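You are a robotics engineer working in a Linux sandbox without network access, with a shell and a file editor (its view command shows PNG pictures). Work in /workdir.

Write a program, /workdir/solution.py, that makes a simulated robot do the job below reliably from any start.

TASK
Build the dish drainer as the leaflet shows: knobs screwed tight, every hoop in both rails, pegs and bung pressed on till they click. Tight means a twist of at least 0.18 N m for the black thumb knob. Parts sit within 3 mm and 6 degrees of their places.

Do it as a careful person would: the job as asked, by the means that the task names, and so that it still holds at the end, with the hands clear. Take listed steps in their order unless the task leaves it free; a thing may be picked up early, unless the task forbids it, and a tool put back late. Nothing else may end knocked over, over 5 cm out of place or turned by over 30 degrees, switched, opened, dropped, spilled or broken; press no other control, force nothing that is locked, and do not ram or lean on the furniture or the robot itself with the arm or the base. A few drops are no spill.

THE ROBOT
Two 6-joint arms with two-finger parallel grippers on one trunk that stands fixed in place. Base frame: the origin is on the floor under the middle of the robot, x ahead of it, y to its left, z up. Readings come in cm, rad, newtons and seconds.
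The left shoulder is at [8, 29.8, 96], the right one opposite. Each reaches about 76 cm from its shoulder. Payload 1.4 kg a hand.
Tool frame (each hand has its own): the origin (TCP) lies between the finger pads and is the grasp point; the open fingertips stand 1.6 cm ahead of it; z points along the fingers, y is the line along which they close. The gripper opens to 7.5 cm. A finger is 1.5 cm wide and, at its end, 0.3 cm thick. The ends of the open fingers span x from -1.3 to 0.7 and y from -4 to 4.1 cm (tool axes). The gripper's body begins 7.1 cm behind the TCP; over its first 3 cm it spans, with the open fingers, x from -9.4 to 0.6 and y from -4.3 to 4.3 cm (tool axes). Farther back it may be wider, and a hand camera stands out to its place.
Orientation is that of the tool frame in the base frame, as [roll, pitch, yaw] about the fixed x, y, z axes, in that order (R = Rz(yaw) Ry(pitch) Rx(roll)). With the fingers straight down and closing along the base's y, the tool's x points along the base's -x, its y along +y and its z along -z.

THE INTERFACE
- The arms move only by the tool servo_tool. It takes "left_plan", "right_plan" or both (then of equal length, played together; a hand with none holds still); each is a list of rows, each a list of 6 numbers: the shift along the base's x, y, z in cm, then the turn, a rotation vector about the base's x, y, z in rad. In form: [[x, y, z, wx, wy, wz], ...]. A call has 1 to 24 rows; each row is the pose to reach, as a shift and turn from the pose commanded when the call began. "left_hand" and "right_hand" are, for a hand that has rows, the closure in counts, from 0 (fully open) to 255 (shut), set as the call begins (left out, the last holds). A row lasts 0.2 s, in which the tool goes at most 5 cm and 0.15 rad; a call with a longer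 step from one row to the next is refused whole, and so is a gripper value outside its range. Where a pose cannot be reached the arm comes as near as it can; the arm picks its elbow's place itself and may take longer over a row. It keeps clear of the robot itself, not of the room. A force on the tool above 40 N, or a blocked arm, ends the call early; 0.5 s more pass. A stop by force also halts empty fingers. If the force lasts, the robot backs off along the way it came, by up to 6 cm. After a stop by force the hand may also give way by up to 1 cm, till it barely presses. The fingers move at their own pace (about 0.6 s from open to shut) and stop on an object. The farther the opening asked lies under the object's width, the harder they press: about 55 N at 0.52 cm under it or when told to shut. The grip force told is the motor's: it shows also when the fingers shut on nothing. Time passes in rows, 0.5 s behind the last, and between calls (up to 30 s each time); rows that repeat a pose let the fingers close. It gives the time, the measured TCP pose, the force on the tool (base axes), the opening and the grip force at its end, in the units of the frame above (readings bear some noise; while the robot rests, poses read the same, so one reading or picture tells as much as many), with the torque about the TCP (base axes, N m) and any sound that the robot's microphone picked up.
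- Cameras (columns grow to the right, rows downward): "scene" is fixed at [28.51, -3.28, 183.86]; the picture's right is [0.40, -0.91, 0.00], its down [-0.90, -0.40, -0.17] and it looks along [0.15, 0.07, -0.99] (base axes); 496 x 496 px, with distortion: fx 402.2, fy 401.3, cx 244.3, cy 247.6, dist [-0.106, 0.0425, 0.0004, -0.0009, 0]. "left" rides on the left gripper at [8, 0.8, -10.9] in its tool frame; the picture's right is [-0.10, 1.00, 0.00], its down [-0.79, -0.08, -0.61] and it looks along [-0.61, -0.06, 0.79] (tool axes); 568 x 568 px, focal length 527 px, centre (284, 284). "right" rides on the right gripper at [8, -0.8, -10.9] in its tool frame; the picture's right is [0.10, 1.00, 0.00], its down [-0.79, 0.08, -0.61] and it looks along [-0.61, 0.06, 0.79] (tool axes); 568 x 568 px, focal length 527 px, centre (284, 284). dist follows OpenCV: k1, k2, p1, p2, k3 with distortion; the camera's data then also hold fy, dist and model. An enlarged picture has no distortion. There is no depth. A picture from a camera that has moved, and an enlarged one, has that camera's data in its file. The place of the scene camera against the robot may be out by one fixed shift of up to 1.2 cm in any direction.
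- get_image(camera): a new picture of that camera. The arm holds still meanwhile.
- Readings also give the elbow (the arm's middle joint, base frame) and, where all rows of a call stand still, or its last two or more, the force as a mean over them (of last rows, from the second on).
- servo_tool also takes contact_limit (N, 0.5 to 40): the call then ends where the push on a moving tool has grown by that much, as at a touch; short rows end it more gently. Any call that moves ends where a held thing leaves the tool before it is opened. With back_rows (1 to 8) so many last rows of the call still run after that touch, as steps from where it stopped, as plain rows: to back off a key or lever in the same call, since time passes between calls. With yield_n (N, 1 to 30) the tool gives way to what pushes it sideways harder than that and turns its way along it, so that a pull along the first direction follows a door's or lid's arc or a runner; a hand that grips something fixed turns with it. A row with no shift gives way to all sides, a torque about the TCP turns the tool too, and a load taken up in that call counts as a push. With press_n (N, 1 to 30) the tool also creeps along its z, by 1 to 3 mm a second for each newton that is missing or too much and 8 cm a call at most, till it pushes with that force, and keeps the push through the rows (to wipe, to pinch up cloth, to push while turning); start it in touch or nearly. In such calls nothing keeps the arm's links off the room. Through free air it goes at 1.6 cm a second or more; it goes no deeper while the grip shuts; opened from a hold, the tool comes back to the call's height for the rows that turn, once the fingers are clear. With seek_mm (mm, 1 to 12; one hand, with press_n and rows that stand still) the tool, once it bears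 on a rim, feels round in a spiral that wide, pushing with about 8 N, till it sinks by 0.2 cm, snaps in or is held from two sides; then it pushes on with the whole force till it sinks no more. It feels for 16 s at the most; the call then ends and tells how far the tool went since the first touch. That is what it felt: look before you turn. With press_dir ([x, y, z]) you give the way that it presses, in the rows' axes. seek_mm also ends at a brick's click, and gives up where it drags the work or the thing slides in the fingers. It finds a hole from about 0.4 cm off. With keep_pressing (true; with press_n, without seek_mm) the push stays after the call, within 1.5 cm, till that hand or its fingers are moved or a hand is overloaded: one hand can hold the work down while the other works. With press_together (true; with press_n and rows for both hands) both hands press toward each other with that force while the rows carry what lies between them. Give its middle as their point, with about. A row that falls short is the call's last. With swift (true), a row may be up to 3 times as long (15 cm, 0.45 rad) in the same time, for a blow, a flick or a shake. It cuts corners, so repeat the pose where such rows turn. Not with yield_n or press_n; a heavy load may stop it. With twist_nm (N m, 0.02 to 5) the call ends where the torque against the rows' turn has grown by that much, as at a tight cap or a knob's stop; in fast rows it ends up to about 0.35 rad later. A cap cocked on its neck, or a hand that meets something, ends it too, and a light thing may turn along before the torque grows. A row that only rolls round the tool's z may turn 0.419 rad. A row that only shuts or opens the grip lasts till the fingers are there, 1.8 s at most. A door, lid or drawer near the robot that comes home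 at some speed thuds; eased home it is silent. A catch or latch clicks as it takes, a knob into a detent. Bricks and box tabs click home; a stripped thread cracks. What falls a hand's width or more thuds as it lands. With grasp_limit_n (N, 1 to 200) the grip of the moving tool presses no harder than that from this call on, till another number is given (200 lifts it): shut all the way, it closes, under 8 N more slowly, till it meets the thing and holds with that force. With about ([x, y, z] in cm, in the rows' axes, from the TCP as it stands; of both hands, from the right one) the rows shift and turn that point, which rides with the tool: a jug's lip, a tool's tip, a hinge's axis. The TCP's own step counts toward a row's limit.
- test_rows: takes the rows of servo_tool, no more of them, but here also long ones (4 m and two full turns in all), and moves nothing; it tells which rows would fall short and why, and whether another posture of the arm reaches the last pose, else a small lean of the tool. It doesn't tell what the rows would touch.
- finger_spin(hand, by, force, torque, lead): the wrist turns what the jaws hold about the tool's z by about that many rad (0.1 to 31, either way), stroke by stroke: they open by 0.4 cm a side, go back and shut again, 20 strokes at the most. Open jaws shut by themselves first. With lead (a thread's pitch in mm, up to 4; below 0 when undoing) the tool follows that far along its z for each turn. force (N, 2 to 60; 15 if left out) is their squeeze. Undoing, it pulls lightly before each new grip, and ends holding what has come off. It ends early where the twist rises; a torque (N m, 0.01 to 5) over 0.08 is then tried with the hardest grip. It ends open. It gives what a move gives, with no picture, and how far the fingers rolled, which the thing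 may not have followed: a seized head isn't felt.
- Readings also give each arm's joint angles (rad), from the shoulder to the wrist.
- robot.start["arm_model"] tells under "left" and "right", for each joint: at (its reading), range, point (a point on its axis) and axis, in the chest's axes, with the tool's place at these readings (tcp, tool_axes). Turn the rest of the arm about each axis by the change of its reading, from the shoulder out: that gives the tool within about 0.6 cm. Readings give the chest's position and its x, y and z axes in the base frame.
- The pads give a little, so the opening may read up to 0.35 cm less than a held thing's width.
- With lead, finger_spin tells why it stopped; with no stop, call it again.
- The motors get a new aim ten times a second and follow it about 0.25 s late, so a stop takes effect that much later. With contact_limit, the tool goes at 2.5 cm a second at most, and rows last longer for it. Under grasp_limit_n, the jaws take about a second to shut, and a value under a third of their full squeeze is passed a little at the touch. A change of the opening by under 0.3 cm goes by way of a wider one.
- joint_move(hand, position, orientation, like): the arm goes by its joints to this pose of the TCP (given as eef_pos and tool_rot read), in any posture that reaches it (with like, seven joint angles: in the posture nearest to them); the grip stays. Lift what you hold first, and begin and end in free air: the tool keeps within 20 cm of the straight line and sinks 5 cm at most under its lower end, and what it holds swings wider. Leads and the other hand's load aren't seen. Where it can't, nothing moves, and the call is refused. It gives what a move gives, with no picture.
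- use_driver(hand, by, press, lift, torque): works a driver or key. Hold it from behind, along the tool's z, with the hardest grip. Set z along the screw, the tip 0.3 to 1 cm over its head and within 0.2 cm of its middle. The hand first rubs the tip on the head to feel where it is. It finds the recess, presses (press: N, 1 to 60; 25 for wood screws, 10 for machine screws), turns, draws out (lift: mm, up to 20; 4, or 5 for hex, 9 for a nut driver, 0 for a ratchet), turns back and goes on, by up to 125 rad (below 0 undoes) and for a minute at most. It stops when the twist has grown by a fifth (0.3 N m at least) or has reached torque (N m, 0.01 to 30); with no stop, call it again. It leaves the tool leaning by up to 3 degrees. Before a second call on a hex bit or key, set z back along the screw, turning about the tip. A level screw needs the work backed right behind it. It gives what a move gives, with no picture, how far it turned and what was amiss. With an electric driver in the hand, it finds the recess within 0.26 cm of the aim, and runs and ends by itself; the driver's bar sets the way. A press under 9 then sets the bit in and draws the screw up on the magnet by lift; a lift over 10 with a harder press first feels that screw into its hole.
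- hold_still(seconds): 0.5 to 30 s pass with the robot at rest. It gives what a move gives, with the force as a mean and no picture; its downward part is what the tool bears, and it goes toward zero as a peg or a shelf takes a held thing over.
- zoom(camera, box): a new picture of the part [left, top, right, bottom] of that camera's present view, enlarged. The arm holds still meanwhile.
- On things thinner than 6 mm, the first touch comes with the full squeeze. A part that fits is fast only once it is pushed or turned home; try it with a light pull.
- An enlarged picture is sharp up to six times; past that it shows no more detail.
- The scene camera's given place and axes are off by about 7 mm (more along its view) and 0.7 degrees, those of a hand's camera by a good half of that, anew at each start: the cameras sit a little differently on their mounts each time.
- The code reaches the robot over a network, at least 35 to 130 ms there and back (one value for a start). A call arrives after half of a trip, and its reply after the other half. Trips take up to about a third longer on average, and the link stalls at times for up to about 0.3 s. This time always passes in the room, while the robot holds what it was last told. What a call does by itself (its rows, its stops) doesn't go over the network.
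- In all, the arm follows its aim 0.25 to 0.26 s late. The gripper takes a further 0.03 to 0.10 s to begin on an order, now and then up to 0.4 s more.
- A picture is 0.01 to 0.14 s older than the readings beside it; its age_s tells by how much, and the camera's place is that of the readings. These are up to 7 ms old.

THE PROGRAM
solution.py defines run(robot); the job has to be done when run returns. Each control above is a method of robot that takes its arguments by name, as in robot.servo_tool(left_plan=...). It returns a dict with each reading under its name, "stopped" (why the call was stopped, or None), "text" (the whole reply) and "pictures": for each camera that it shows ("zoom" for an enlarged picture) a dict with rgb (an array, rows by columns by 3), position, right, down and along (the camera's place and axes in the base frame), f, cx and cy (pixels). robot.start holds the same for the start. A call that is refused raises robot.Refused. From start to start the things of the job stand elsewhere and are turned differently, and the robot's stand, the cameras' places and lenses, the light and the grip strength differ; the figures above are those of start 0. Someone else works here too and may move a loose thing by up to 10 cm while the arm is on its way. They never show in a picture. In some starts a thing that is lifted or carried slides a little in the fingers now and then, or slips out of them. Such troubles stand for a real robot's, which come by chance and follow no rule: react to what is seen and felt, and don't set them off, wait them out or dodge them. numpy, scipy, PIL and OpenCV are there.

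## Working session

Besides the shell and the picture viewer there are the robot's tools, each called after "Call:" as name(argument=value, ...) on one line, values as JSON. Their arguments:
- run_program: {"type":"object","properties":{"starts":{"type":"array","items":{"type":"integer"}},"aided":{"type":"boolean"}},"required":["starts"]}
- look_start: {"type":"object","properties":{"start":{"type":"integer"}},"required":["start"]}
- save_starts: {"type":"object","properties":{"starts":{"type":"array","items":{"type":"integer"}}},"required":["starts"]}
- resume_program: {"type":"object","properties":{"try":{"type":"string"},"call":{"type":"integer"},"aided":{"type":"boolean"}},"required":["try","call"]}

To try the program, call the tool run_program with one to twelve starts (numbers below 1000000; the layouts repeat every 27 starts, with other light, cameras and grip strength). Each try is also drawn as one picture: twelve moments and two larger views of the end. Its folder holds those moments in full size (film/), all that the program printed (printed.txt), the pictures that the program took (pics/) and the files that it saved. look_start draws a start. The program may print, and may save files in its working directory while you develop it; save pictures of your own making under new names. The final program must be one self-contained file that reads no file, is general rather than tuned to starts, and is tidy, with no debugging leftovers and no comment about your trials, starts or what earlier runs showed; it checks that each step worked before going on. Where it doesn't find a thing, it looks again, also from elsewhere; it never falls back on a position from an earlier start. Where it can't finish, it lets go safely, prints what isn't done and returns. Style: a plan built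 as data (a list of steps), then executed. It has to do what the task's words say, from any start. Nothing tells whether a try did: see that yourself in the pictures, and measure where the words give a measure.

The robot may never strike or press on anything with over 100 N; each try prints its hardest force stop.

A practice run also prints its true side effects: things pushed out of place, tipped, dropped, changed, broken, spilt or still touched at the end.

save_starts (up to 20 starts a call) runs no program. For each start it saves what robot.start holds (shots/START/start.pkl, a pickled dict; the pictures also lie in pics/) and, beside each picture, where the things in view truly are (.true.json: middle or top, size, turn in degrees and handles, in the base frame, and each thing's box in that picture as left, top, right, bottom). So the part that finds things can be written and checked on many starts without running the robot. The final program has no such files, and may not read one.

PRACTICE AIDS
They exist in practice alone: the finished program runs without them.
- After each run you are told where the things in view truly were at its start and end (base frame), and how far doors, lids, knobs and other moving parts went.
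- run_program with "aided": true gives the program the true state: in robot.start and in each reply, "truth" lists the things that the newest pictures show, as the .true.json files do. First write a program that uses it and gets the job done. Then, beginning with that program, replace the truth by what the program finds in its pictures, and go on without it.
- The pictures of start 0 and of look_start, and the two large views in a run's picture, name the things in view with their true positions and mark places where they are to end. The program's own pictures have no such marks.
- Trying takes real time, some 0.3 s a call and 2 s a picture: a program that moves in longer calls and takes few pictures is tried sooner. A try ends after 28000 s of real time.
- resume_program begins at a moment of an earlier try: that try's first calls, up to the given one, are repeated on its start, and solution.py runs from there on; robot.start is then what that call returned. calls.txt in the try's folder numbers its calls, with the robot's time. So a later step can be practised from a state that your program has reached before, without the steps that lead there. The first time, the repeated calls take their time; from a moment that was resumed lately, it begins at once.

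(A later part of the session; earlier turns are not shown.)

```bash
cd /workdir && cat src/c_parts.py src/d_arm.py
```

```text
# ---------------------------------------------------------------- shapes

Edge = namedtuple("Edge", "points cue facing merges", defaults=(None, False))


class Shape:
    """Convex solids, and the outlines by which they are known in a picture."""

    def __init__(self, solids, edges=(), cue=None):
        self.solids = solids
        self.edges = [Edge(s.points, cue, merges=True) for s in solids if cue] + list(edges)
        self.radius = max(norm(s.points, axis=1).max() for s in solids)

    @cached_property
    def skin(self):
        return np.vstack([s.skin(min(0.25 + s.radius / 20, 1.5)) for s in self.solids])

    @cached_property
    def corners(self):
        return np.unique(np.vstack([s.triangles.reshape(-1, 3) for s in self.solids]), axis=0)

    def distance(self, points, most):
        """How far the nearest of some points lies outside, if that is less than most."""
        columns = points.T.copy()
        for solid in self.solids:
            near = (abs(columns - solid.middle[:, None]) < solid.half[:, None] + most).all(0)
            if near.any():
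                most = min(most, solid.distance(points[near]).min())
        return most

    def bodies(self, T, margin=0.0):
        return [(solid, T, margin) for solid in self.solids]

    def visible_edges(self, T, view, bodies):
        """The edges that a view shows: places, outward normals and cues."""
        eye = apply(inv(T), view.eye)
        places, normals, cues = [np.zeros((0, 3))], [np.zeros((0, 2))], []
        for edge in self.edges:
            if edge.facing is not None and unit(eye - edge.points.mean(0)) @ edge.facing < 0.15:
                continue
            points, across = outline(view, apply(T, edge.points))
            if len(points):
                others = [(s, T, -0.02) for s in self.solids if s.points is not edge.points]
                keep = ~hidden(view.eye, points, others, 9.0 if edge.merges else 0.998)
                places.append(points[keep])
                normals.append(across[keep])
                cues += [edge.cue] * keep.sum()
        places, normals = np.vstack(places), np.vstack(normals)
        keep = ~hidden(view.eye, places, view.hidden_by + list(bodies))
        return places[keep], normals[keep], np.array(cues, str)[keep]


def rounded(half_x, half_y, radius, z):
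    return np.vstack([circle(radius, z, x * (half_x - radius), y * (half_y - radius), 32)
                      for x in (1, -1) for y in np.linspace(-1, 1, 9)])


FLOOR, RIM, STUD_TOP, PIN_TOP, RING_TOP, DRAIN_TOP = 0.62, 1.55, 3.72, 2.0, 1.82, 1.42
HALF_WIDTH, HALF_LENGTH = 9.8, 19.8
STUDS = [(5, 17), (-5, 17), (5, -6), (-5, -6)]
PINS = [(0, -10.8), (-5.8, -10.8), (-5.8, -16.5)]
RING, DRAIN = (5.18, -14.6), (-0.6, -16.8)
HOOP_HOLES = [-7.5, -4.5, -1.5, 1.5, 4.5, 7.5]


def base_shape():
    a, b = HALF_WIDTH, HALF_LENGTH
    posts = [lathe([(0.3, FLOOR), (0.3, STUD_TOP - 0.15), (0.18, STUD_TOP)], *at) for at in STUDS]
    posts += [lathe([(0.49, FLOOR), (0.49, PIN_TOP - 0.14), (0.35, PIN_TOP)], *at) for at in PINS]
    posts += [lathe([(3.25, FLOOR), (3.25, RING_TOP)], *RING),
              lathe([(1.4, FLOOR), (1.4, DRAIN_TOP)], *DRAIN)]
    walls = [block((s * (a - 0.4), s * a), (1 - b, b - 1), (0, RIM)) for s in (1, -1)]
    walls += [block((1 - a, a - 1), (s * (b - 0.4), s * b), (0, RIM)) for s in (1, -1)]
    edges = [Edge(np.r_[rounded(a, b, 1.6, RIM), rounded(a, b, 1.6, 0.44)], "light"),
             Edge(circle(2.97, RING_TOP, *RING), "any"), Edge(circle(0.93, DRAIN_TOP, *DRAIN), "dark")]
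    return Shape(posts + walls, edges + [Edge(post.points, "dark") for post in posts])


BASE = base_shape()
WHITE_FLOOR = grid(np.array([0, 4, FLOOR]), 7, 12, 1.0)

# Sections through a finger: z, its two ends in x, its two faces outward from the pad.
FINGER = [(1.6, 0.53, -0.71, 0, 0.24), (1.3, 0.53, -0.96, 0, 0.32), (-1.09, 0.53, -2.99, 0.06, 0.75),
          (-4.88, 0.53, -6.18, 0.3, 2.26), (-5.5, 0.53, -8.89, 1.31, 2.58)]
PALM = block((-9.4, 0.7), (-6.5, 6.5), (-10.5, -5.3))
WRIST = lathe([(4.3, -21), (4.3, -10)], x=-4.3)
WRIST_MOTORS = Shape([block((-10, 4), (-4, 4), (-4, 11))])
LINK = block((-4.5, 4.5), (-4.5, 4.5), (-5, 30))
CAMERA = Solid([(x, y, z) for y in (-3.2, 3.2)
                for x, z in ((9.8, -9.5), (6.2, -12.3), (11.5, -11.7), (8, -14.8), (0, -15), (0, -12.5))])


@lru_cache(maxsize=64)
def hand_shape(opening):
    fingers = [Solid([(x, side * (opening / 2 + y), z) for z, *s in piece for x in s[:2] for y in s[2:]])
               for side in (1, -1) for piece in (FINGER[:3], FINGER[2:])]
    return Shape(fingers + [PALM], [Edge(f.points, "dark", merges=True) for f in fingers])


class Assembly:
    """Shapes that are fixed to each other, given as (shape, pose)."""

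    def __init__(self, members):
        self.members = members

    def visible_edges(self, T, view, bodies):
        found = []
        for shape, at in self.members:
            others = [body for other, there in self.members if there is not at
                      for body in other.bodies(T @ there, -0.03)]
            found.append(shape.visible_edges(T @ at, view, others + list(bodies)))
        return [np.concatenate(column) for column in zip(*found)]


ROUND = 24
FINGERTIP = FINGER[0][0]


class Grip(namedtuple("Grip", "tool point width pitch cost")):
    """Where the tool stands to a part that it holds at a point."""

    @property
    def release(self):
        """The opening at which the fingers are clear of the part."""
        return max(self.width + 1.0, 2.2)


def pinches(point, width, depth, cost=0.0, yaw=0, roll=0):
    """Grips on a point of a part, all round the closing line; the tips pass it by depth."""
    return [Grip(pose(point, downward(yaw, pitch, roll)) @ pose(Z * (depth - FINGERTIP)),
                 np.array(point, float), width, pitch, cost + abs(pitch) / 30)
            for pitch in np.arange(-180, 180, 7.5)]


class Part(Shape):
    """A loose thing. It stands along z as it is mounted, and looks the same in so many turns.

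    rests are the rotation vectors, in degrees, by which it can lie on a table, and
    leans those from which it settles into the nearest rest when it is let go.
    It shows its colour all over, or else at the points of the swatch.
    """

    def __init__(self, name, colour, turns, rests, grips, solids, edges=(), cue=None, leans=(), swatch=None):
        super().__init__(solids, edges, cue)
        self.name, self.colour, self.turns = name, colour, turns
        self.grips = [grip for grip in grips
                      if hand_shape(round(grip.width + 0.4, 1)).distance(apply(inv(grip.tool), self.skin), 1.0) > 0.08]
        self.points = np.vstack([solid.points for solid in solids])
        self.middle = (self.points.min(0) + self.points.max(0)) / 2
        self.inner = np.vstack([0.75 * s.skin(s.radius / 3) + 0.25 * s.middle for s in solids])
        self.swatch = self.inner if swatch is None else swatch
        self.usual_likeness = {None: 0.55, "steel": 0.55, "wood": 0.62}.get(colour, 0.8)
        arms = self.inner - self.middle
        self.leverage = np.array([norm(np.cross(arms, axis), axis=1).mean() for axis in (X, Y, Z)])
        self.rests = [self.standing(rot(np.multiply(rest, DEG))) for rest in rests]
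        self.leans = [rot(lean * DEG) for lean in leans]
        self.ups = np.array([each[2, :3] for rest in self.rests for each in self.alike(rest)])

    def standing(self, rotation):
        """The pose with this rotation that lies on z = 0, its middle over the origin."""
        return pose([*-(rotation @ self.middle)[:2], -(self.points @ rotation[2]).min()], rotation)

    def settled(self, T):
        """The pose in which the part comes to rest when it is let go on level ground."""
        up = self.ups[np.argmax(self.ups @ T[2, :3])]
        ground = [*apply(T, self.middle)[:2], apply(T, self.points)[:, 2].min()]
        return pose(ground) @ self.standing(rot(swing(T[:3, :3] @ up, Z)) @ T[:3, :3])

    def releases(self, rest):
        """The rotations in which the part can be let go so that it comes to a rest."""
        return [rest[:3, :3]] + [lean for lean in self.leans
                                 if np.isclose(self.settled(pose(rotation=lean))[2, 2], rest[2, 2], atol=1e-3)]

    def alike(self, T, most=ROUND):
        """Poses in which the part looks as it does in the given one."""
        count = min(self.turns, most)
        return [T @ turn(Z * 2 * np.pi * k / count) for k in range(count)]

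    def stances(self, rest, step):
        """A way of lying, turned in steps that move its ends by about step."""
        turns = self.turns if abs(rest[2, 2]) > 0.99 else 1
        extent = norm(apply(rest, self.points)[:, :2], axis=1).max()
        count = 1 if turns == ROUND else int(2 * np.pi * extent / step / turns) + 1
        return [turn(Z * 2 * np.pi * k / count / turns) @ rest for k in range(count)]


def wire(a, b, radius):
    along = pose(a, rot(swing(Z, b - a)))
    return Solid(*(apply(along, np.r_[circle(radius, 0, count=n), circle(radius, norm(b - a), count=n)])
                   for n in (24, 8)))


def hoop_solids():
    side = np.array([(5, 0, 0)] + [(2.8 + 2.2 * np.cos(a), 0, 7.8 + 2.2 * np.sin(a))
                                   for a in np.linspace(0, np.pi / 2, 5)])
    line = np.r_[side, side[::-1] * [-1, 1, 1]]
    return [wire(a, b, 0.26) for a, b in zip(line, line[1:])]


def fin(turned):
    return Solid(apply(turn(Z * turned), [(x, y, z) for half, z in ((2.1, 0), (2.49, 0.4), (2.49, 7.2))
                                          for x in (half, -half) for y in (0.14, -0.14)]))


RAIL_PINCHES = ([(x, 1.1, 0.65, abs(x) / 2) for x in (0, -3, 3, -8, 8, -11.5, 11.5)]
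                + [(x, 1.6, 0.65, 2 + abs(x) / 2) for x in (0, -3, 3)] + [(0, 1.65, 0.35, 4)])
RAIL = Part("rail", "wood", 2, [0 * X, 90 * X],
            [grip for x, z, depth, cost in RAIL_PINCHES for grip in pinches((x, 0, z), 2.4, depth, cost)]
            + [grip for x in (0, -3, 3, -10, 10) for grip in pinches((x, -0.7, 1), 2.0, 0.45, 2 + abs(x) / 2, roll=90)],
            [Solid(list(itertools.product(np.linspace(-12.8, 12.8, 9), (-1.2, 1.2), (0, 2))))],
            [Edge(circle(0.3, 2, x), "dark", Z) for x in (-11.5, *HOOP_HOLES, 11.5)], "wood",
            [-36 * X, -40 * X, -44 * X])
KNOB = Part("knob", "black", ROUND, [0 * Y, 87 * Y, 180 * Y],
            pinches(1.15 * Z, 2.7, 0.7) + pinches(0.95 * Z, 2.7, 0.35, 2) + pinches(1.35 * Z, 2.7, 0.35, 3),
            [lathe([(0.98, 0.4), (1.36, 0.65), (1.36, 1.63), (1.21, 1.8)]), lathe([(0.98, 0), (0.98, 0.5)])],
            [Edge(circle(0.35, 0), "dark", -Z)], "dark", np.outer([8, 16, 24, 32, 95, 103], Y))
BUNG = Part("bung", "red", ROUND, [0 * Y, 62 * Y, 90 * Y, 180 * Y],
            pinches(1.55 * Z, 2.6, 0.35) + pinches(1.15 * Z, 2.6, 0.35, 2),
            [lathe([(1.3, 0.86), (1.3, 1.8), (1.14, 2.0)]), lathe([(0.77, 0), (0.93, 0.16), (0.93, 0.96)])],
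            cue="red", leans=np.outer([8, 16, 24, 30, 97, 104], Y))
HOOP = Part("hoop", None, 2, [90 * X],
            [grip for roll in (22, -22, 34, -34, 46, -46)
             for grip in pinches((0, 0, 10), 0.5, 1.0, (abs(roll) - 22) / 12, roll=roll)],
            hoop_solids(), cue="any")
CUP = Part("cup", "steel", ROUND, [0 * Y, 90 * Y], pinches(6.6 * Z, 5.8, 1.4), [lathe([(2.9, 0), (2.9, 8)])],
           [Edge(circle(2.9, 8), "grey", Z), Edge(circle(2.68, 8), "dark", Z)], "any", swatch=circle(1.7, 7.8))
DIVIDER = Part("divider", "teal", 4, [0 * Y, 63.64 * (X + Y)],
               [grip for yaw in (0, 22.5, 45, 67.5) for grip in pinches(8.9 * Z, 1.4, 0.6, yaw=yaw)],
               [fin(0), fin(np.pi / 2), lathe([(0.69, 7), (0.69, 9.65), (0.54, 9.8)])], cue="teal")
PEG = Part("peg", "teal", ROUND, [0 * Y, 95 * Y],
           pinches(7.5 * Z, 1.4, 1.4) + pinches(6 * Z, 1.46, 0.4, 2) + pinches(3 * Z, 1.53, 0.35, 5),
           [lathe([(0.784, 1.5), (0.678, 8.83), (0.43, 9.4)]), lathe([(1.474, 0), (1.474, 0.54), (0.784, 1.7)])],
           cue="teal")
STAND = Part("hoop stand", "wood", 2, [0 * X], [],
             [block((x - 1.05, x + 1.05), (-13.8, 13.8), (0.3, 2.6)) for x in (-5, 5)]
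             + [block((-6.2, 6.2), (-13.8, 13.8), (0, 0.4))], cue="wood")
STAND_SLOTS = [pose((0, y, 0.4)) for y in (-11.5, -6.9, -2.3, 2.3, 6.9, 11.5)]
SHEET = np.array([(x, y, z) for x, z in ((0, 0.2), (15, 26.3)) for y in np.linspace(-21, 21, 9)])
LEAFLET = Shape([Solid(np.r_[SHEET, SHEET * [1, 1, 0]])], [Edge(SHEET, "light")])
MAT = Shape([block((-18.1, 18.1), (-41.1, 41.1), (-40, 0))], [Edge(rounded(18.1, 41.1, 2.5, 0), "blue")])


# ---------------------------------------------------------------- arms

OPEN = 7.5
STIFFNESS = np.array([80, 80, 80, 10, 10, 10]) * 100.0  # N cm per rad

# What calibration finds, and how large each error may be expected to be.
OFFSETS, SAG, FOOT, TIP, MOUNT = np.split(np.arange(24), [6, 12, 15, 18])
ERROR_SIZES = np.repeat([3 * DEG, 1 * DEG, 1.5, 0.6, 0.35, 0.5 * DEG], [6, 6, 3, 3, 3, 3])


class Trouble(Exception):
    """Something did not go as planned; the step may be tried again."""


class Link:
    """The robot, its newest readings, and the arm whose order it is known to hold."""

    def __init__(self, robot):
        self.robot = robot
        self.readings = robot.start
        self.heard = ""
        self.in_step = None

    def call(self, name, **arguments):
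        try:
            reply = getattr(self.robot, name)(**arguments)
        except self.robot.Refused as refusal:
            raise Trouble(f"{name} was refused: {refusal}") from None
        if "left_eef_pos" in reply:
            self.readings = reply
        self.heard += str(reply.get("heard", ""))
        return reply

    def picture(self, camera, box=None):
        if box is None:
            return self.call("get_image", camera=camera)["pictures"][camera]
        return self.call("zoom", camera=camera, box=box)["pictures"]["zoom"]


class Chain:
    """An arm's links. Its angles count from the upright, stretched arm."""

    AXES = (Z, Y, Y, Y, X, Z)

    def __init__(self, model, chest):
        at, limits, points, axes = (np.delete(model[key], 2, axis=0)
                                    for key in ("at", "range", "point", "axis"))
        points = points + chest
        tool = pose(np.add(model["tcp"], chest), np.transpose(model["tool_axes"]))
        wrist = points[5] + axes[5] * ((points[4] - points[5]) @ axes[5])
        self.foot = np.r_[points[0, :2], points[1, 2]]
        self.lengths = norm(np.diff([self.foot, *points[1:4], wrist], axis=0), axis=1)
        self.steps = [self.foot, *(self.lengths[:, None] * [X, Z, Z, Z]), np.zeros(3)]
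        self.to_tool = (tool[:3, 3] - wrist) @ tool[:3, :3]
        q = self.angles(tool)
        signs = np.sign((self.joint_axes(self.frames(q)) * axes).sum(1))
        self.limits = np.sort(q[:, None] + signs[:, None] * (limits - at[:, None]))
        self.limits[2, 0] = 0.3

    def frames(self, q):
        """The frame behind each joint, then the tool's."""
        found = [np.eye(4)]
        for step, axis, value in zip(self.steps, self.AXES, q):
            found.append(found[-1] @ pose(step, rot(axis * value)))
        return np.array(found[1:] + [found[-1] @ pose(self.to_tool)])

    def tool(self, q):
        return self.frames(q)[-1]

    def joint_axes(self, frames):
        return np.einsum("kij,kj->ki", frames[:6, :3, :3], self.AXES)

    def torques(self, q, point, force):
        """What a force at a point of the tool does to each joint."""
        frames = self.frames(q)
        levers = apply(frames[-1], point) - frames[:6, :3, 3]
        return (np.cross(levers, force) * self.joint_axes(frames)).sum(1)

    def angles(self, tool):
        out, upper, fore, last = self.lengths
        x, y, z = tool[:3, 3] - tool[:3, :3] @ self.to_tool - self.foot
        heading = math.atan2(y, x)
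        R = rot(-Z * heading) @ tool[:3, :3]
        slope = math.atan2(R[0, 2], R[2, 2]) % (2 * np.pi)
        r, z = math.hypot(x, y) - out - last * math.sin(slope), z - last * math.cos(slope)
        cosine = (r * r + z * z - upper ** 2 - fore ** 2) / (2 * upper * fore)
        elbow = math.acos(max(-1, min(1, cosine)))
        shoulder = math.atan2(r, z) - math.atan2(fore * math.sin(elbow), upper + fore * math.cos(elbow))
        return np.array([heading, shoulder, elbow, slope - shoulder - elbow,
                         math.atan2(-R[1, 2], math.hypot(R[1, 0], R[1, 1])), math.atan2(R[1, 0], R[1, 1])])

    def room(self, q):
        """How far the nearest joint is from its limit."""
        return min((q - self.limits[:, 0]).min(), (self.limits[:, 1] - q).min())


class Arm:
    """One arm, driven in true poses: its calibration stands between them and the readings."""

    def __init__(self, link, side):
        start = link.robot.start
        self.link, self.side = link, side
        self.chain = Chain(start["arm_model"][side], start["chest position"])
        self.order = self.reading
        self.given_mount = inv(self.reading) @ camera_of(start["pictures"][side])
        self.errors = np.zeros(len(ERROR_SIZES))
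        self.sightings = []
        self.balance = np.ones(3)
        self.held = self.grip = None
        self.waiting_yaw = 0.0
        self.hold = np.eye(4)

    def read(self, name):
        return np.array(self.link.readings[f"{self.side}_{name}"])

    @property
    def reading(self):
        return pose(self.read("eef_pos"), Rotation.from_euler("xyz", self.read("tool_rot")).as_matrix())

    @property
    def opening(self):
        return max(float(self.read("gripper_width")), 0.0)

    @property
    def gripping(self):
        return self.held is not None and abs(self.opening - self.grip.width + 0.1) < 0.3

    @property
    def tool(self):
        return self.corrected(self.reading, self.errors)

    @property
    def aim(self):
        return self.corrected(self.order, self.errors)

    def joint_errors(self, q, errors):
        return errors[OFFSETS] + errors[SAG] * self.chain.torques(q, (-4, 0, -12), -Z / 30)

    def corrected(self, reading, errors):
        q = self.chain.angles(reading)
        return pose(errors[FOOT]) @ self.chain.tool(q + self.joint_errors(q, errors)) @ pose(errors[TIP])

    def uncorrected(self, tool):
        true = q = self.angles(tool)
        for _ in range(2):
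            q = true - self.joint_errors(q, self.errors)
        return self.chain.tool(q)

    def angles(self, tool):
        return self.chain.angles(pose(-self.errors[FOOT]) @ tool @ pose(-self.errors[TIP]))

    def placed(self, q):
        return pose(self.errors[FOOT]) @ self.chain.tool(q) @ pose(self.errors[TIP])

    def frames(self, tool):
        return pose(self.errors[FOOT]) @ self.chain.frames(self.angles(tool))

    def room(self, tool):
        q = self.angles(tool)
        return min(self.chain.room(q), self.chain.room(q - self.errors[OFFSETS]))

    @property
    def mount(self):
        return changed(self.given_mount, self.errors[MOUNT])

    def view(self, picture):
        tool = self.tool
        return View(picture, tool @ self.mount, hand_shape(round(self.opening, 1)).bodies(tool, 0.12), self.balance)

    def foresight(self, tool):
        """What the camera would take in from a pose, with the hand open."""
        blank = self.link.robot.start["pictures"][self.side]
        return View(blank, tool @ self.mount, hand_shape(OPEN).bodies(tool, 0.6))

    def look(self):
        return self.view(self.link.picture(self.side))

    def note(self, reading, camera, information, slack):
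        """Keeps where the camera was found: in the room or, with no reading, on the hand."""
        doubt = inv(information + 1e-2 * np.eye(6))
        doubt += np.diag(np.repeat([slack, 2 * slack * DEG], 3) ** 2)
        self.sightings.append((reading, camera, inv(np.linalg.cholesky(doubt))))

    def calibrate(self):
        """Fits the errors to all sightings; returns how far off each of them is left."""
        def misses(scaled):
            errors = scaled * ERROR_SIZES
            mount = changed(self.given_mount, errors[MOUNT])
            return np.concatenate([scaled] + [
                weight @ change(camera, mount if reading is None else self.corrected(reading, errors) @ mount)
                for reading, camera, weight in self.sightings])

        result = least_squares(misses, self.errors / ERROR_SIZES + 1e-2, loss="soft_l1", f_scale=2,
                               max_nfev=25, ftol=1e-4)
        self.errors = result.x * ERROR_SIZES
        return norm(result.fun[len(ERROR_SIZES):].reshape(-1, 6), axis=1)

    def renew_order(self):
        """A stop or a move by joints leaves the robot with orders of its own; this sets a known one."""
        reading = self.reading
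        with contextlib.suppress(Trouble):
            self.link.call("joint_move", hand=self.side, position=self.read("eef_pos").tolist(),
                           orientation=self.read("tool_rot").tolist(), like=self.read("joint angles").tolist())
            self.order, self.link.in_step = reading, self

    def play(self, poses, rest=0, **options):
        """Moves through true poses, a row each if the speed limits allow; tells of a wanted stop."""
        if poses and self.link.in_step is not self:
            self.renew_order()
        orders, haste = [self.order], 3 if options.get("swift") else 1
        for tool in poses:
            orders += between(orders[-1], self.uncorrected(tool), 4.8 * haste, 0.145 * haste)
        orders = orders[1:] + orders[-1:] * rest
        for first in range(0, len(orders), 24):
            batch = orders[first:first + 24]
            options[f"{self.side}_plan"] = [change(self.order, T).tolist() for T in batch]
            reply = self.link.call("servo_tool", **options)
            self.order = batch[-1]
            if reply["stopped"] or "short" in reply["text"]:
                self.order, self.link.in_step = self.reading, None
                if reply["stopped"] and options.keys() & {"twist_nm", "press_n", "contact_limit"}:
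                    return True
                if poses or reply["stopped"]:
                    raise Trouble(f"the {self.side} arm was stopped: {reply['stopped'] or 'out of reach'}")
        return False

    def line(self, tool, pace=1.5, rest=0):
        self.play(between(self.aim, tool, pace, 0.1), rest)

    def pushing(self, tool, force):
        """The order under which the soft arm, held at a pose, pushes with a force."""
        q = self.angles(tool)
        return self.placed(q + self.chain.torques(q, (0, 0, 0), force) / STIFFNESS)

    def press(self, force, rest=5, **options):
        """Bears straight down with a force."""
        down = unit(change(self.order, self.uncorrected(raised(self.aim, -1)))[:3])
        self.play([], rest, press_n=force, press_dir=down.tolist(), **options)
        self.order, self.link.in_step = self.reading, None

    def set_opening(self, opening):
        counts = int(np.clip(round(255 * (1 - opening / OPEN)), 0, 255))
        self.play([], rest=2, **{f"{self.side}_hand": counts})
```

```bash
cd /workdir && cat src/e_bench.py
```

```text
# ---------------------------------------------------------------- the bench

MAT_THICKNESS = 0.7
HIGHEST_TABLE = 77.0
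TALLEST = 11.5
TRUNK = {"platform": block((-30, 16.5), (-45, 45), (0, 90)), "shoulders": block((-30, 12.5), (-37, 37), (0, 101))}
BERTH = block((-15, 36), (-12.5, 12.5), (0, 140))
STOCK = {STAND: 1, RAIL: 2, DIVIDER: 1, PEG: 3, BUNG: 1, CUP: 1, KNOB: 4}


class Match(namedtuple("Match", "likeness pose view count support leaning", defaults=(1000, 0.0, False))):
    """Matches in one view are ranked by how many edges speak for them."""

    @property
    def evidence(self):
        return (self.likeness - 0.35 - 0.06 * self.leaning) * self.count

    @property
    def upright(self):
        return self.pose[2, 2] > 0.99

    def __lt__(self, other):
        return self.evidence < other.evidence

    def __gt__(self, other):
        return self.evidence > other.evidence


class Thing:
    """A shape on the table, and the poses of the tool that failed to grip it.

    It is sure once it has been seen from close by.
    """

    def __init__(self, shape, T):
        self.shape, self.pose, self.origin = shape, T, T
        self.mounted = self.finished = self.leaning = False
        self.sure = shape is HOOP
        self.misses = []

    @property
    def middle(self):
        return apply(self.pose, self.shape.middle)


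@lru_cache(maxsize=64)
def whole_hand(opening):
    return Shape(hand_shape(opening).solids + [WRIST, CAMERA])


def arm_bodies(arm, tool):
    return whole_hand(OPEN).bodies(tool, 2.0) + [(LINK, T, 1.0) for T in arm.frames(tool)[1:3]]


class Bench:
    """What is known of the table, and how the arms get about over it."""

    def __init__(self, robot):
        self.link = Link(robot)
        self.arms = [Arm(self.link, side) for side in ("left", "right")]
        self.at_work = None
        self.things, self.refuted = [], []
        self.furniture = dict(TRUNK)
        self.lots = np.random.default_rng(0)
        self.table = HIGHEST_TABLE
        self.mat = self.mat_yaw = self.area = self.base = self.stand = None
        self.scene_error = np.eye(4)
        self.scene_balance = np.ones(3)
        self.whole_scene = None

    def gap(self, shape, T, ignore=(), enough=3.0):
        """The least room between a shape and what is on and round the table."""
        skin = apply(T, shape.skin)
        low, high = skin.min(0) - enough, skin.max(0) + enough
        least = min([enough] + [solid.distance(skin).min() for solid in self.furniture.values()
                                if not solid.beyond(low, high)])
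        for thing in self.things:
            at = thing.pose[:3, 3]
            if least > 0 and thing not in ignore and norm(at - np.clip(at, low, high)) < thing.shape.radius:
                relative = inv(T) @ thing.pose
                least = shape.distance(apply(relative, thing.shape.skin), least)
                if least < 1.0:
                    least = thing.shape.distance(apply(inv(relative), shape.corners), least)
        return least

    def floor_gap(self, shape, T, margin=0.0):
        if self.mat is None:
            return np.inf
        skin = apply(T, shape.skin)
        return (skin - self.on_ground(skin, margin))[:, 2].min()

    def wrist_gap(self, arm, tool):
        """The room round an arm's wrist, and between its end and where the other arm waits."""
        wrist = arm.frames(tool)[3]
        y = sum(other.chain.foot[1] + other.errors[FOOT][1] for other in self.arms if other is not arm)
        points = np.r_[apply(tool, whole_hand(OPEN).corners), apply(wrist, WRIST_MOTORS.corners)]
        return min(BERTH.distance(points - y * Y).min(), self.gap(WRIST_MOTORS, wrist, [arm.held]),
                   self.floor_gap(WRIST_MOTORS, wrist))

    def arm_gap(self, arm, tool):
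        moving = [(whole_hand(round(arm.opening, 1)), tool)]
        if arm.held:
            moving.append((arm.held.shape, tool @ arm.hold))
        gaps = [min(self.gap(*each, [arm.held]), self.floor_gap(*each)) for each in moving]
        return min(self.wrist_gap(arm, tool), *gaps)

    def routes(self, arm, start, goal, detours):
        """Ways between two poses: over ever greater heights or, as detours, drawn by lot."""
        def lifted(tool, height):
            q = arm.angles(raised(tool, max(height - tool[2, 3], 0)))
            limits = arm.chain.limits + [0.06, -0.06]
            return np.clip(np.clip(q, *limits.T), *(limits.T + arm.errors[OFFSETS]))

        for rise in self.lots.uniform(6, 28, 100) if detours else (0, 3, 6, 10, 14, 20, 28):
            height = min(start[2, 3], goal[2, 3]) + rise
            first, last = (lifted(pose(self.lots.normal(0, 3 * detours, 3)) @ end, height) for end in (start, goal))
            middle = [np.where(self.lots.random(6) < 0.5, first, last)] if detours else []
            corners, poses = [arm.angles(start), first, *middle, last, arm.angles(goal)], []
            for a, b in zip(corners, corners[1:]):
                count = int((abs(b - a) / [0.07, 0.08, 0.1, 0.1, 0.1, 0.12]).max()) + 1
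                poses += [arm.placed(q) for q in np.linspace(a, b, count + 1)[1:]]
            yield poses

    def travel(self, arm, goal, rest=3):
        """Goes to a pose by the lowest way that is clear."""
        def tightness(poses):
            """Less than the usual room will do only next to a tight start or goal."""
            total = 0
            for tool in poses:
                wish = min([2.5] + [gap + 0.3 * norm(change(end, tool) * [1, 1, 1, 8, 8, 8]) for end, gap in ends])
                gap = self.arm_gap(arm, tool) + 0.3
                if gap < min(wish, 0.8):
                    return np.inf
                total += max(wish - gap, 0)
            return total

        ends = [(end, self.arm_gap(arm, end)) for end in (arm.aim, goal)]
        least, best = np.inf, None
        for detours in (False, True):
            for poses in self.routes(arm, arm.aim, goal, detours):
                if least and (cost := tightness(poses)) < least:
                    least, best = cost, poses
            if best:
                arm.play(best, rest)
                return
        raise Trouble(f"the {arm.side} arm has no clear way")

    def home(self, arm, yaw):
        return pose(arm.chain.foot + arm.errors[FOOT], rot(Z * yaw * DEG)) @ pose((16, 0, 8), downward(0, 20))

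    def choose_home(self, arm):
        """Lets an arm wait turned outward if it would hide the table from the fixed camera."""
        eye = np.array(self.link.robot.start["pictures"]["scene"]["position"])
        table = grid(np.array([55, 0, HIGHEST_TABLE]), 15, 30, 3)
        yaws = np.sign(arm.chain.foot[1]) * np.arange(0, 121, 20)
        arm.waiting_yaw = min(yaws, key=lambda yaw: abs(yaw) / 1500
                              + hidden(eye, table, arm_bodies(arm, self.home(arm, yaw))).mean())

    def park(self, arm):
        home = self.home(arm, arm.waiting_yaw)
        if norm(change(arm.aim, home)) > 0.5:
            self.travel(arm, home, rest=0)

    def scene_view(self, points=None):
        """An enlarged picture from the fixed camera, of some points or of all it sees."""
        size = len(self.link.robot.start["pictures"]["scene"]["rgb"])
        box = [0, 0, size, size] if points is None else self.whole_scene.box_round(points)
        picture = self.link.picture("scene", box)
        bodies = [body for arm in self.arms for body in arm_bodies(arm, arm.tool)]
        return View(picture, self.scene_error @ camera_of(picture), bodies, self.scene_balance)

    def base_in(self, view):
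        """The best fit of the base, anywhere in reach, and the enlarged view that confirms it."""
        def merit(found):
            return found.support * min(found.count, 60)

        places = np.array(list(itertools.product(range(30, 80), range(-35, 35), (70, 75, 80))), float)
        stances = [turn(Z * yaw * DEG) for yaw in range(0, 360, 5)]
        rough = max((fit(BASE, T, [view], (1, 1, 3, 0.7, 0.7, 3))
                     for T in search(BASE, view, stances, places, 0.7, 12)), key=merit).pose
        view = self.scene_view(apply(rough, circle(HALF_LENGTH + 4, 0)))
        return max((fit(BASE, rough @ turn(Z * yaw), [view], (0.6, 0.6, 1.5, 0.5, 0.5, 1))
                    for yaw in (0, np.pi)), key=merit), view

    def find_base(self):
        self.whole_scene = self.scene_view()
        for points in (None, *(circle(30, HIGHEST_TABLE, 52, y) for y in (0, 20, -20))):
            found, view = self.base_in(self.whole_scene if points is None else self.scene_view(points))
            if found.support > 0.35 and found.count > 60:
                break
        else:
            raise Trouble("the base is not to be seen")
        self.scene_balance = self.scene_balance * view.whitening(apply(found.pose, WHITE_FLOOR))
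        level = turn(swing(found.pose[:3, 2], Z), found.pose[:3, 3])
        self.scene_error = level @ self.scene_error
        self.base = Thing(BASE, level @ found.pose)
        self.things = [self.base]
        self.whole_scene = self.scene_view()
        x, _, z = self.base.pose[:3, 3]
        self.furniture["leaflet"] = block((x + 14, 150), (-150, 150), (0, z + 35))

    def viewpoints(self, arm, targets, distance, count, lean=1.0):
        """Clear poses, drawn by lot, from which the hand camera faces one of the targets."""
        found = []
        for _ in range(40 * count):
            axes = downward(*self.lots.uniform((-110, -30, -30), (110, 40, 30)) * lean)
            target = targets[self.lots.integers(len(targets))]
            tool = pose(target - axes @ apply(arm.mount, distance * unit(Z - 0.15 * Y)), axes)
            if arm.room(tool) > 0.15 and self.arm_gap(arm, tool) > 2.5:
                found.append(tool)
            if len(found) == count:
                break
        return found

    def calibrate(self, arm):
        """Finds the errors of an arm's readings by looking at the base from many sides."""
        base, used = self.base.pose, [np.zeros(6)]
        arm.sightings = []
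        for k in range(20):
            first = len(used) == 1
            targets = apply(base, [(0, 0, 0)] if first else [(0, y, 0) for y in (-13, -8, 0, 8, 13)])
            options = self.viewpoints(arm, targets, 42 if first else (34, 38, 31)[k % 3], 25, 0.4 if first else 1)
            if not options:
                continue
            tool = max(options, key=lambda T: norm((arm.angles(T) - used) * [2, 1, 1, 1, 2, 1], axis=1).min())
            arm.set_opening((OPEN, 2.5, 5.0, 1.0)[k % 4])
            self.travel(arm, tool)
            picture = self.link.picture(arm.side)
            in_hand = View(picture, arm.mount)
            found = fit(hand_shape(round(arm.opening, 2)), np.eye(4), [in_hand],
                        np.full(6, 0.3 if first else 0.08), frame=pose(in_hand.eye))
            if found.support > 0.5:
                arm.note(None, inv(found.pose) @ in_hand.camera, found.information, 0.05)
                arm.calibrate()
            view = arm.view(picture)
            doubt = np.array([1, 1, 1, 2, 2, 2]) * max(1.2 - 0.2 * len(used), 0.3)
            guesses = [base]
            if len(used) < 4:
                places = base[:3, 3] + list(itertools.product(range(-10, 11), range(-10, 11), (-4, -2, 0, 2, 4)))
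                stances = [pose(rotation=rot(Z * yaw * DEG) @ base[:3, :3]) for yaw in range(-9, 10, 3)]
                guesses += search(BASE, view, stances, places, 0.7)
            fits = [fit(BASE, T, [view], doubt, frame=pose(view.eye)) for T in guesses]
            fits = [fit(BASE, found.pose, [view], doubt / 2, frame=pose(view.eye)) for found in fits]
            found = max(fits, key=lambda found: (found.support - 0.2) * found.count)
            if found.support > 0.45:
                arm.note(arm.reading, base @ inv(found.pose) @ view.camera, found.information, 0.06)
                used.append(arm.angles(tool))
                if first:
                    arm.balance = arm.balance * view.whitening(apply(found.pose, WHITE_FLOOR))
                if (arm.calibrate() < 6)[[s[0] is not None for s in arm.sightings]].sum() >= 12:
                    break
        else:
            raise Trouble(f"the {arm.side} arm could not be calibrated")
        arm.set_opening(OPEN)

    def load(self, carrier):
        """The base or the hoop stand, followed by all that it carries."""
        if carrier is self.base:
            return [carrier] + [thing for thing in self.things if thing.mounted]
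        return [carrier] + [hoop for hoop in self.all_of(HOOP) if abs((inv(carrier.pose) @ hoop.pose)[0, 3]) < 2]

    def shift_load(self, carrier, T):
        """Takes a new pose for a carrier, and moves what it carries along."""
        motion = T @ inv(carrier.pose)
        for thing in self.load(carrier):
            thing.pose = motion @ thing.pose

    def level(self, carrier):
        T = carrier.pose
        self.shift_load(carrier, pose([*T[:2, 3], self.table + MAT_THICKNESS], rot(Z * math.atan2(T[1, 0], T[0, 0]))))

    def assembly(self, members):
        """Things as one shape with the pose of the first, and the bodies that may hide them."""
        shape = Assembly([(thing.shape, inv(members[0].pose) @ thing.pose) for thing in members])
        return shape, self.bodies(*members)

    def landmarks(self, carrier):
        """The things by which a carrier is known in a picture."""
        return [thing for thing in self.load(carrier)
                if not thing.mounted or thing.shape is RAIL or (thing.finished and thing.shape not in (HOOP, DIVIDER))]

    def refind(self, carrier, view):
        """Looks for the base or the stand anywhere near its last place; tells whether it was there."""
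        self.level(carrier)
        shape, bodies = self.assembly(self.landmarks(carrier))
        T = carrier.pose
        stances = [pose(rotation=rot(Z * yaw * DEG) @ T[:3, :3]) for yaw in range(-24, 25, 2)]
        fits = [fit(shape, guess, [view], (0.5, 0.5, 0.15, 0.2, 0.2, 1.5), bodies)
                for guess in [T] + search(shape, view, stances, grid(T[:3, 3], 12, 12, 0.6), 0.5, 8)]
        found = max(fits, key=lambda found: (found.support - 0.35) * found.count)
        if found.support > 0.45:
            self.shift_load(carrier, found.pose)
            self.level(carrier)
        return found.support > 0.45

    def find_fixture(self, shape, places, rotation=np.eye(3)):
        view = self.whole_scene
        stances = [pose(rotation=rot(Z * yaw * DEG) @ rotation) for yaw in range(-30, 31, 2)]
        fits = [fit(shape, T, [view], (1, 1, 1e-3, 1e-3, 1e-3, 2)) for T in search(shape, view, stances, places, 0.8)]
        return max(fits, key=lambda found: found.support)

    def find_mat(self):
        """Takes the table, and the walls round it, from where the mat lies."""
        base = self.base.pose
        found = self.find_fixture(MAT, grid(base[:3, 3], 20, 25, 1.0), base[:3, :3])
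        if found.support < 0.4:
            raise Trouble("the mat is not to be seen")
        self.table = base[2, 3] - MAT_THICKNESS
        self.mat, self.mat_yaw = Solid(apply(found.pose, MAT.solids[0].points)), rotvec(found.pose)[2]
        (near, right, _), (far, left, _) = self.mat.points.min(0), self.mat.points.max(0)
        self.furniture["wall"] = block((-50, 150), (right - 99, right - 17.5), (0, 200))
        self.area = np.array([(near - 4, right - 18), (far + 18, left + 17.5)])

    def find_leaflet(self):
        behind = np.r_[self.mat.points[:, 0].max() + 9, self.mat.middle[1], self.table]
        found = self.find_fixture(LEAFLET, grid(behind, 10, 40, 1.0))
        if found.support > 0.4:
            self.furniture["leaflet"] = Solid(apply(found.pose, LEAFLET.solids[0].points))

    def inside_mat(self, points):
        return -self.mat.distance(np.c_[points[:, :2], np.full(len(points), self.table - 20)])

    def on_ground(self, points, margin=0.0):
        """The points brought down onto the table, the base or the mat, which is taken wider by a margin."""
        z = self.table + MAT_THICKNESS * (self.inside_mat(points) > -margin)
        in_base = (abs(apply(inv(self.base.pose), points)[:, :2]) < (HALF_WIDTH, HALF_LENGTH)).all(1)
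        return np.c_[points[:, :2], np.where(in_base, self.base.pose[2, 3] + FLOOR, z)]

    def bodies(self, *but, margin=0.15):
        return [(self.furniture["leaflet"], np.eye(4), 0.5)] + [
            body for thing in self.things if thing not in but
            for body in thing.shape.bodies(thing.pose, -0.15 if thing is self.base else margin)]

    def in_sight(self, view, points, bodies):
        return view.shows(points) & ~hidden(view.eye, points, view.hidden_by + bodies)

    def match(self, part, guess, view, bodies, slack, lean=0.02):
        """Fits a part to a view; the likeness, from 0 to 1, counts outline and colour.

        Shifting or turning may move the part's sides by slack, and tilting by lean.
        """
        if self.in_sight(view, apply(guess, part.inner), bodies).mean() < 0.2:
            return Match(0.0, guess, view)
        turns = np.array([lean, lean, slack]) / np.sqrt(guess[:3, :3] ** 2 @ part.leverage ** 2) / DEG
        found = fit(part, guess, [view], (slack, slack, min(slack, 0.3), *turns), bodies,
                    pose(apply(guess, part.middle)))
        seen = self.in_sight(view, apply(found.pose, part.inner), bodies).mean()
        swatch = apply(found.pose, part.swatch)
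        swatch = swatch[self.in_sight(view, swatch, bodies)]
        coloured = view.has_colour(part.colour, swatch).sum() / max(len(swatch), 1)
        likeness = found.support * min(coloured / 0.85, 1) * min(seen / 0.45, 0.8 + 0.2 * seen)
        usual = guess[2, :3] @ part.rests[0][2, :3] > 0.8
        return Match(likeness * (1.0 if usual else 0.95), found.pose, view, found.count, found.support)

    def spot(self, part, view, places, bodies, keep=4, lean=0.02):
        """The best matches for a part at rest on one of the places."""
        places = self.on_ground(places)
        places = places[((places[:, :2] > self.area[0]) & (places[:, :2] < self.area[1])).all(1)]
        middles = [places + apply(rest, part.swatch.mean(0)) for rest in part.rests]
        places = places[np.any([view.has_colour(part.colour, middle) for middle in middles], axis=0)]
        places = places[self.in_sight(view, places + apply(part.rests[0], part.middle), bodies)]
        if not len(places) or part is HOOP:
            return []
        slack = 0.3 + part.radius / 80
        guesses = [guess for k, rest in enumerate(part.rests)
                   for guess in search(part, view, part.stances(rest, 2 * slack), places, slack, 2 if k else keep)]
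        return [self.match(part, guess, view, bodies, slack, lean) for guess in guesses]

    def all_of(self, part):
        return [thing for thing in self.things if thing.shape is part]

    def missing(self):
        return [part for part, count in STOCK.items() if len(self.all_of(part)) < count]

    def vacant(self, part, T, but=None):
        """Whether a part could be there without passing through a known thing, or being one."""
        if any(thing is not but and not thing.sure and norm(thing.middle - apply(T, part.middle)) < 3.5
               for thing in self.all_of(part)):
            return False
        inner = apply(T, part.inner)
        inside = [solid.distance(apply(inv(at), inner)) < 0 for solid, at, _ in self.bodies(but)]
        within = [solid.distance(apply(inv(T) @ thing.pose, thing.shape.skin)).min()
                  for thing in self.things if thing is not but for solid in part.solids]
        return np.any(inside, axis=0).mean() < 0.15 and min(within) > -0.9

    def agreement(self, part, matches):
        """How well two views from different places, and no earlier close look, speak for a part."""
        best = max(matches)
        second = max((m.likeness for m in matches if norm(m.view.eye - best.view.eye) > 8), default=0)
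        middle = apply(best.pose, part.middle)
        doubts = sum(thing.shape is part and norm(thing.middle - middle) < 1.5 for thing in self.refuted)
        return min(best.likeness, second + 0.1) - 0.1 * doubts

    def take_stock(self, views, leads):
        """Adds the missing things that the newest view and one from elsewhere agree on."""
        places = grid(np.r_[self.area.mean(0), self.table], *np.ptp(self.area, axis=0) / 2, 0.5)

        for part in STOCK:
            if part not in self.missing() or (part is RAIL and not self.stand):
                continue
            bodies, bar = self.bodies(), max(0.74 - 0.012 * len(views), 0.72 * part.usual_likeness, 0.45)
            for matches in leads[part]:
                matches.append(self.match(part, max(matches).pose, views[-1], bodies, 0.4, 0.2))
            for new in self.spot(part, views[-1], places, bodies, 3 + 2 * STOCK[part], 0.2):
                if new.likeness > 0.4 and self.vacant(part, new.pose):
                    leads[part].append([new] + [self.match(part, new.pose, view, bodies, 0.4, 0.2) for view in views[:-1]])
            for matches in sorted(leads[part], key=lambda lead: -self.agreement(part, lead)):
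                T = max(matches, key=lambda m: m.likeness - norm(m.view.eye - m.pose[:3, 3]) / 300).pose
                if self.agreement(part, matches) > bar and part in self.missing() and self.vacant(part, T):
                    self.things.append(Thing(part, T))
                    if part is STAND:
                        self.stand = self.things[-1]
                        self.things += [Thing(HOOP, T @ slot) for slot in STAND_SLOTS]

    def sweep(self):
        """Views of the table, first from the fixed camera, then by hand wherever least was seen."""
        cells = grid(np.r_[self.area.mean(0), self.table + 2], *np.ptp(self.area, axis=0) / 2, 3.0)
        cells = cells[self.furniture["leaflet"].distance(cells) > 0]
        weights = 1 / (1 + (np.maximum(-self.inside_mat(cells), 0) / 6) ** 2)
        tiles = list(grid(np.r_[self.mat.middle[:2] + [4, 0], self.table], 14, 42, 28))
        for thing in self.refuted[-1:]:
            weights += 3 * (norm(cells - thing.middle, axis=1) < 14)
            tiles.insert(0, thing.middle)
        for middle in tiles:
            yield self.scene_view(middle + circle(24, 3))
        while True:
            options = []
            for arm in self.arms:
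                targets = self.lots.choice(cells, 40, p=weights / weights.sum())
                for tool in self.viewpoints(arm, targets, self.lots.uniform(32, 44), 12):
                    blank = arm.foresight(tool)
                    shown = blank.shows(cells, 30) & self.in_sight(blank, cells, self.bodies())
                    options.append((shown * np.minimum(48 / norm(cells - blank.eye, axis=1), 1) ** 3, arm, tool))
            shown, arm, tool = max(options, key=lambda option: option[0] @ weights)
            weights = weights * (1 - 0.8 * shown)
            self.call_on(arm)
            self.travel(arm, tool)
            yield arm.look()

    def survey(self):
        """Looks round until nothing is missing."""
        self.call_on(None)
        views, leads = [], {part: [] for part in STOCK}
        for view in itertools.islice(self.sweep(), 30):
            views.append(view)
            self.take_stock(views, leads)
            view.cues.clear()
            if not self.missing():
                return
        raise Trouble(f"a {self.missing()[0].name} is not to be found")

    @contextlib.contextmanager
    def keeping_high(self):
        """Keeps the hands above anything that may stand on the table."""
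        self.furniture["unseen"] = block((18, 150), (-150, 150), (0, self.table + TALLEST))
        try:
            yield
        finally:
            del self.furniture["unseen"]

    def call_on(self, arm):
        """Gets every other arm out of the way, first the one that has been at work."""
        for other in sorted(self.arms, key=lambda other: other is not self.at_work):
            if other is not arm:
                self.park(other)
        self.at_work = arm
```

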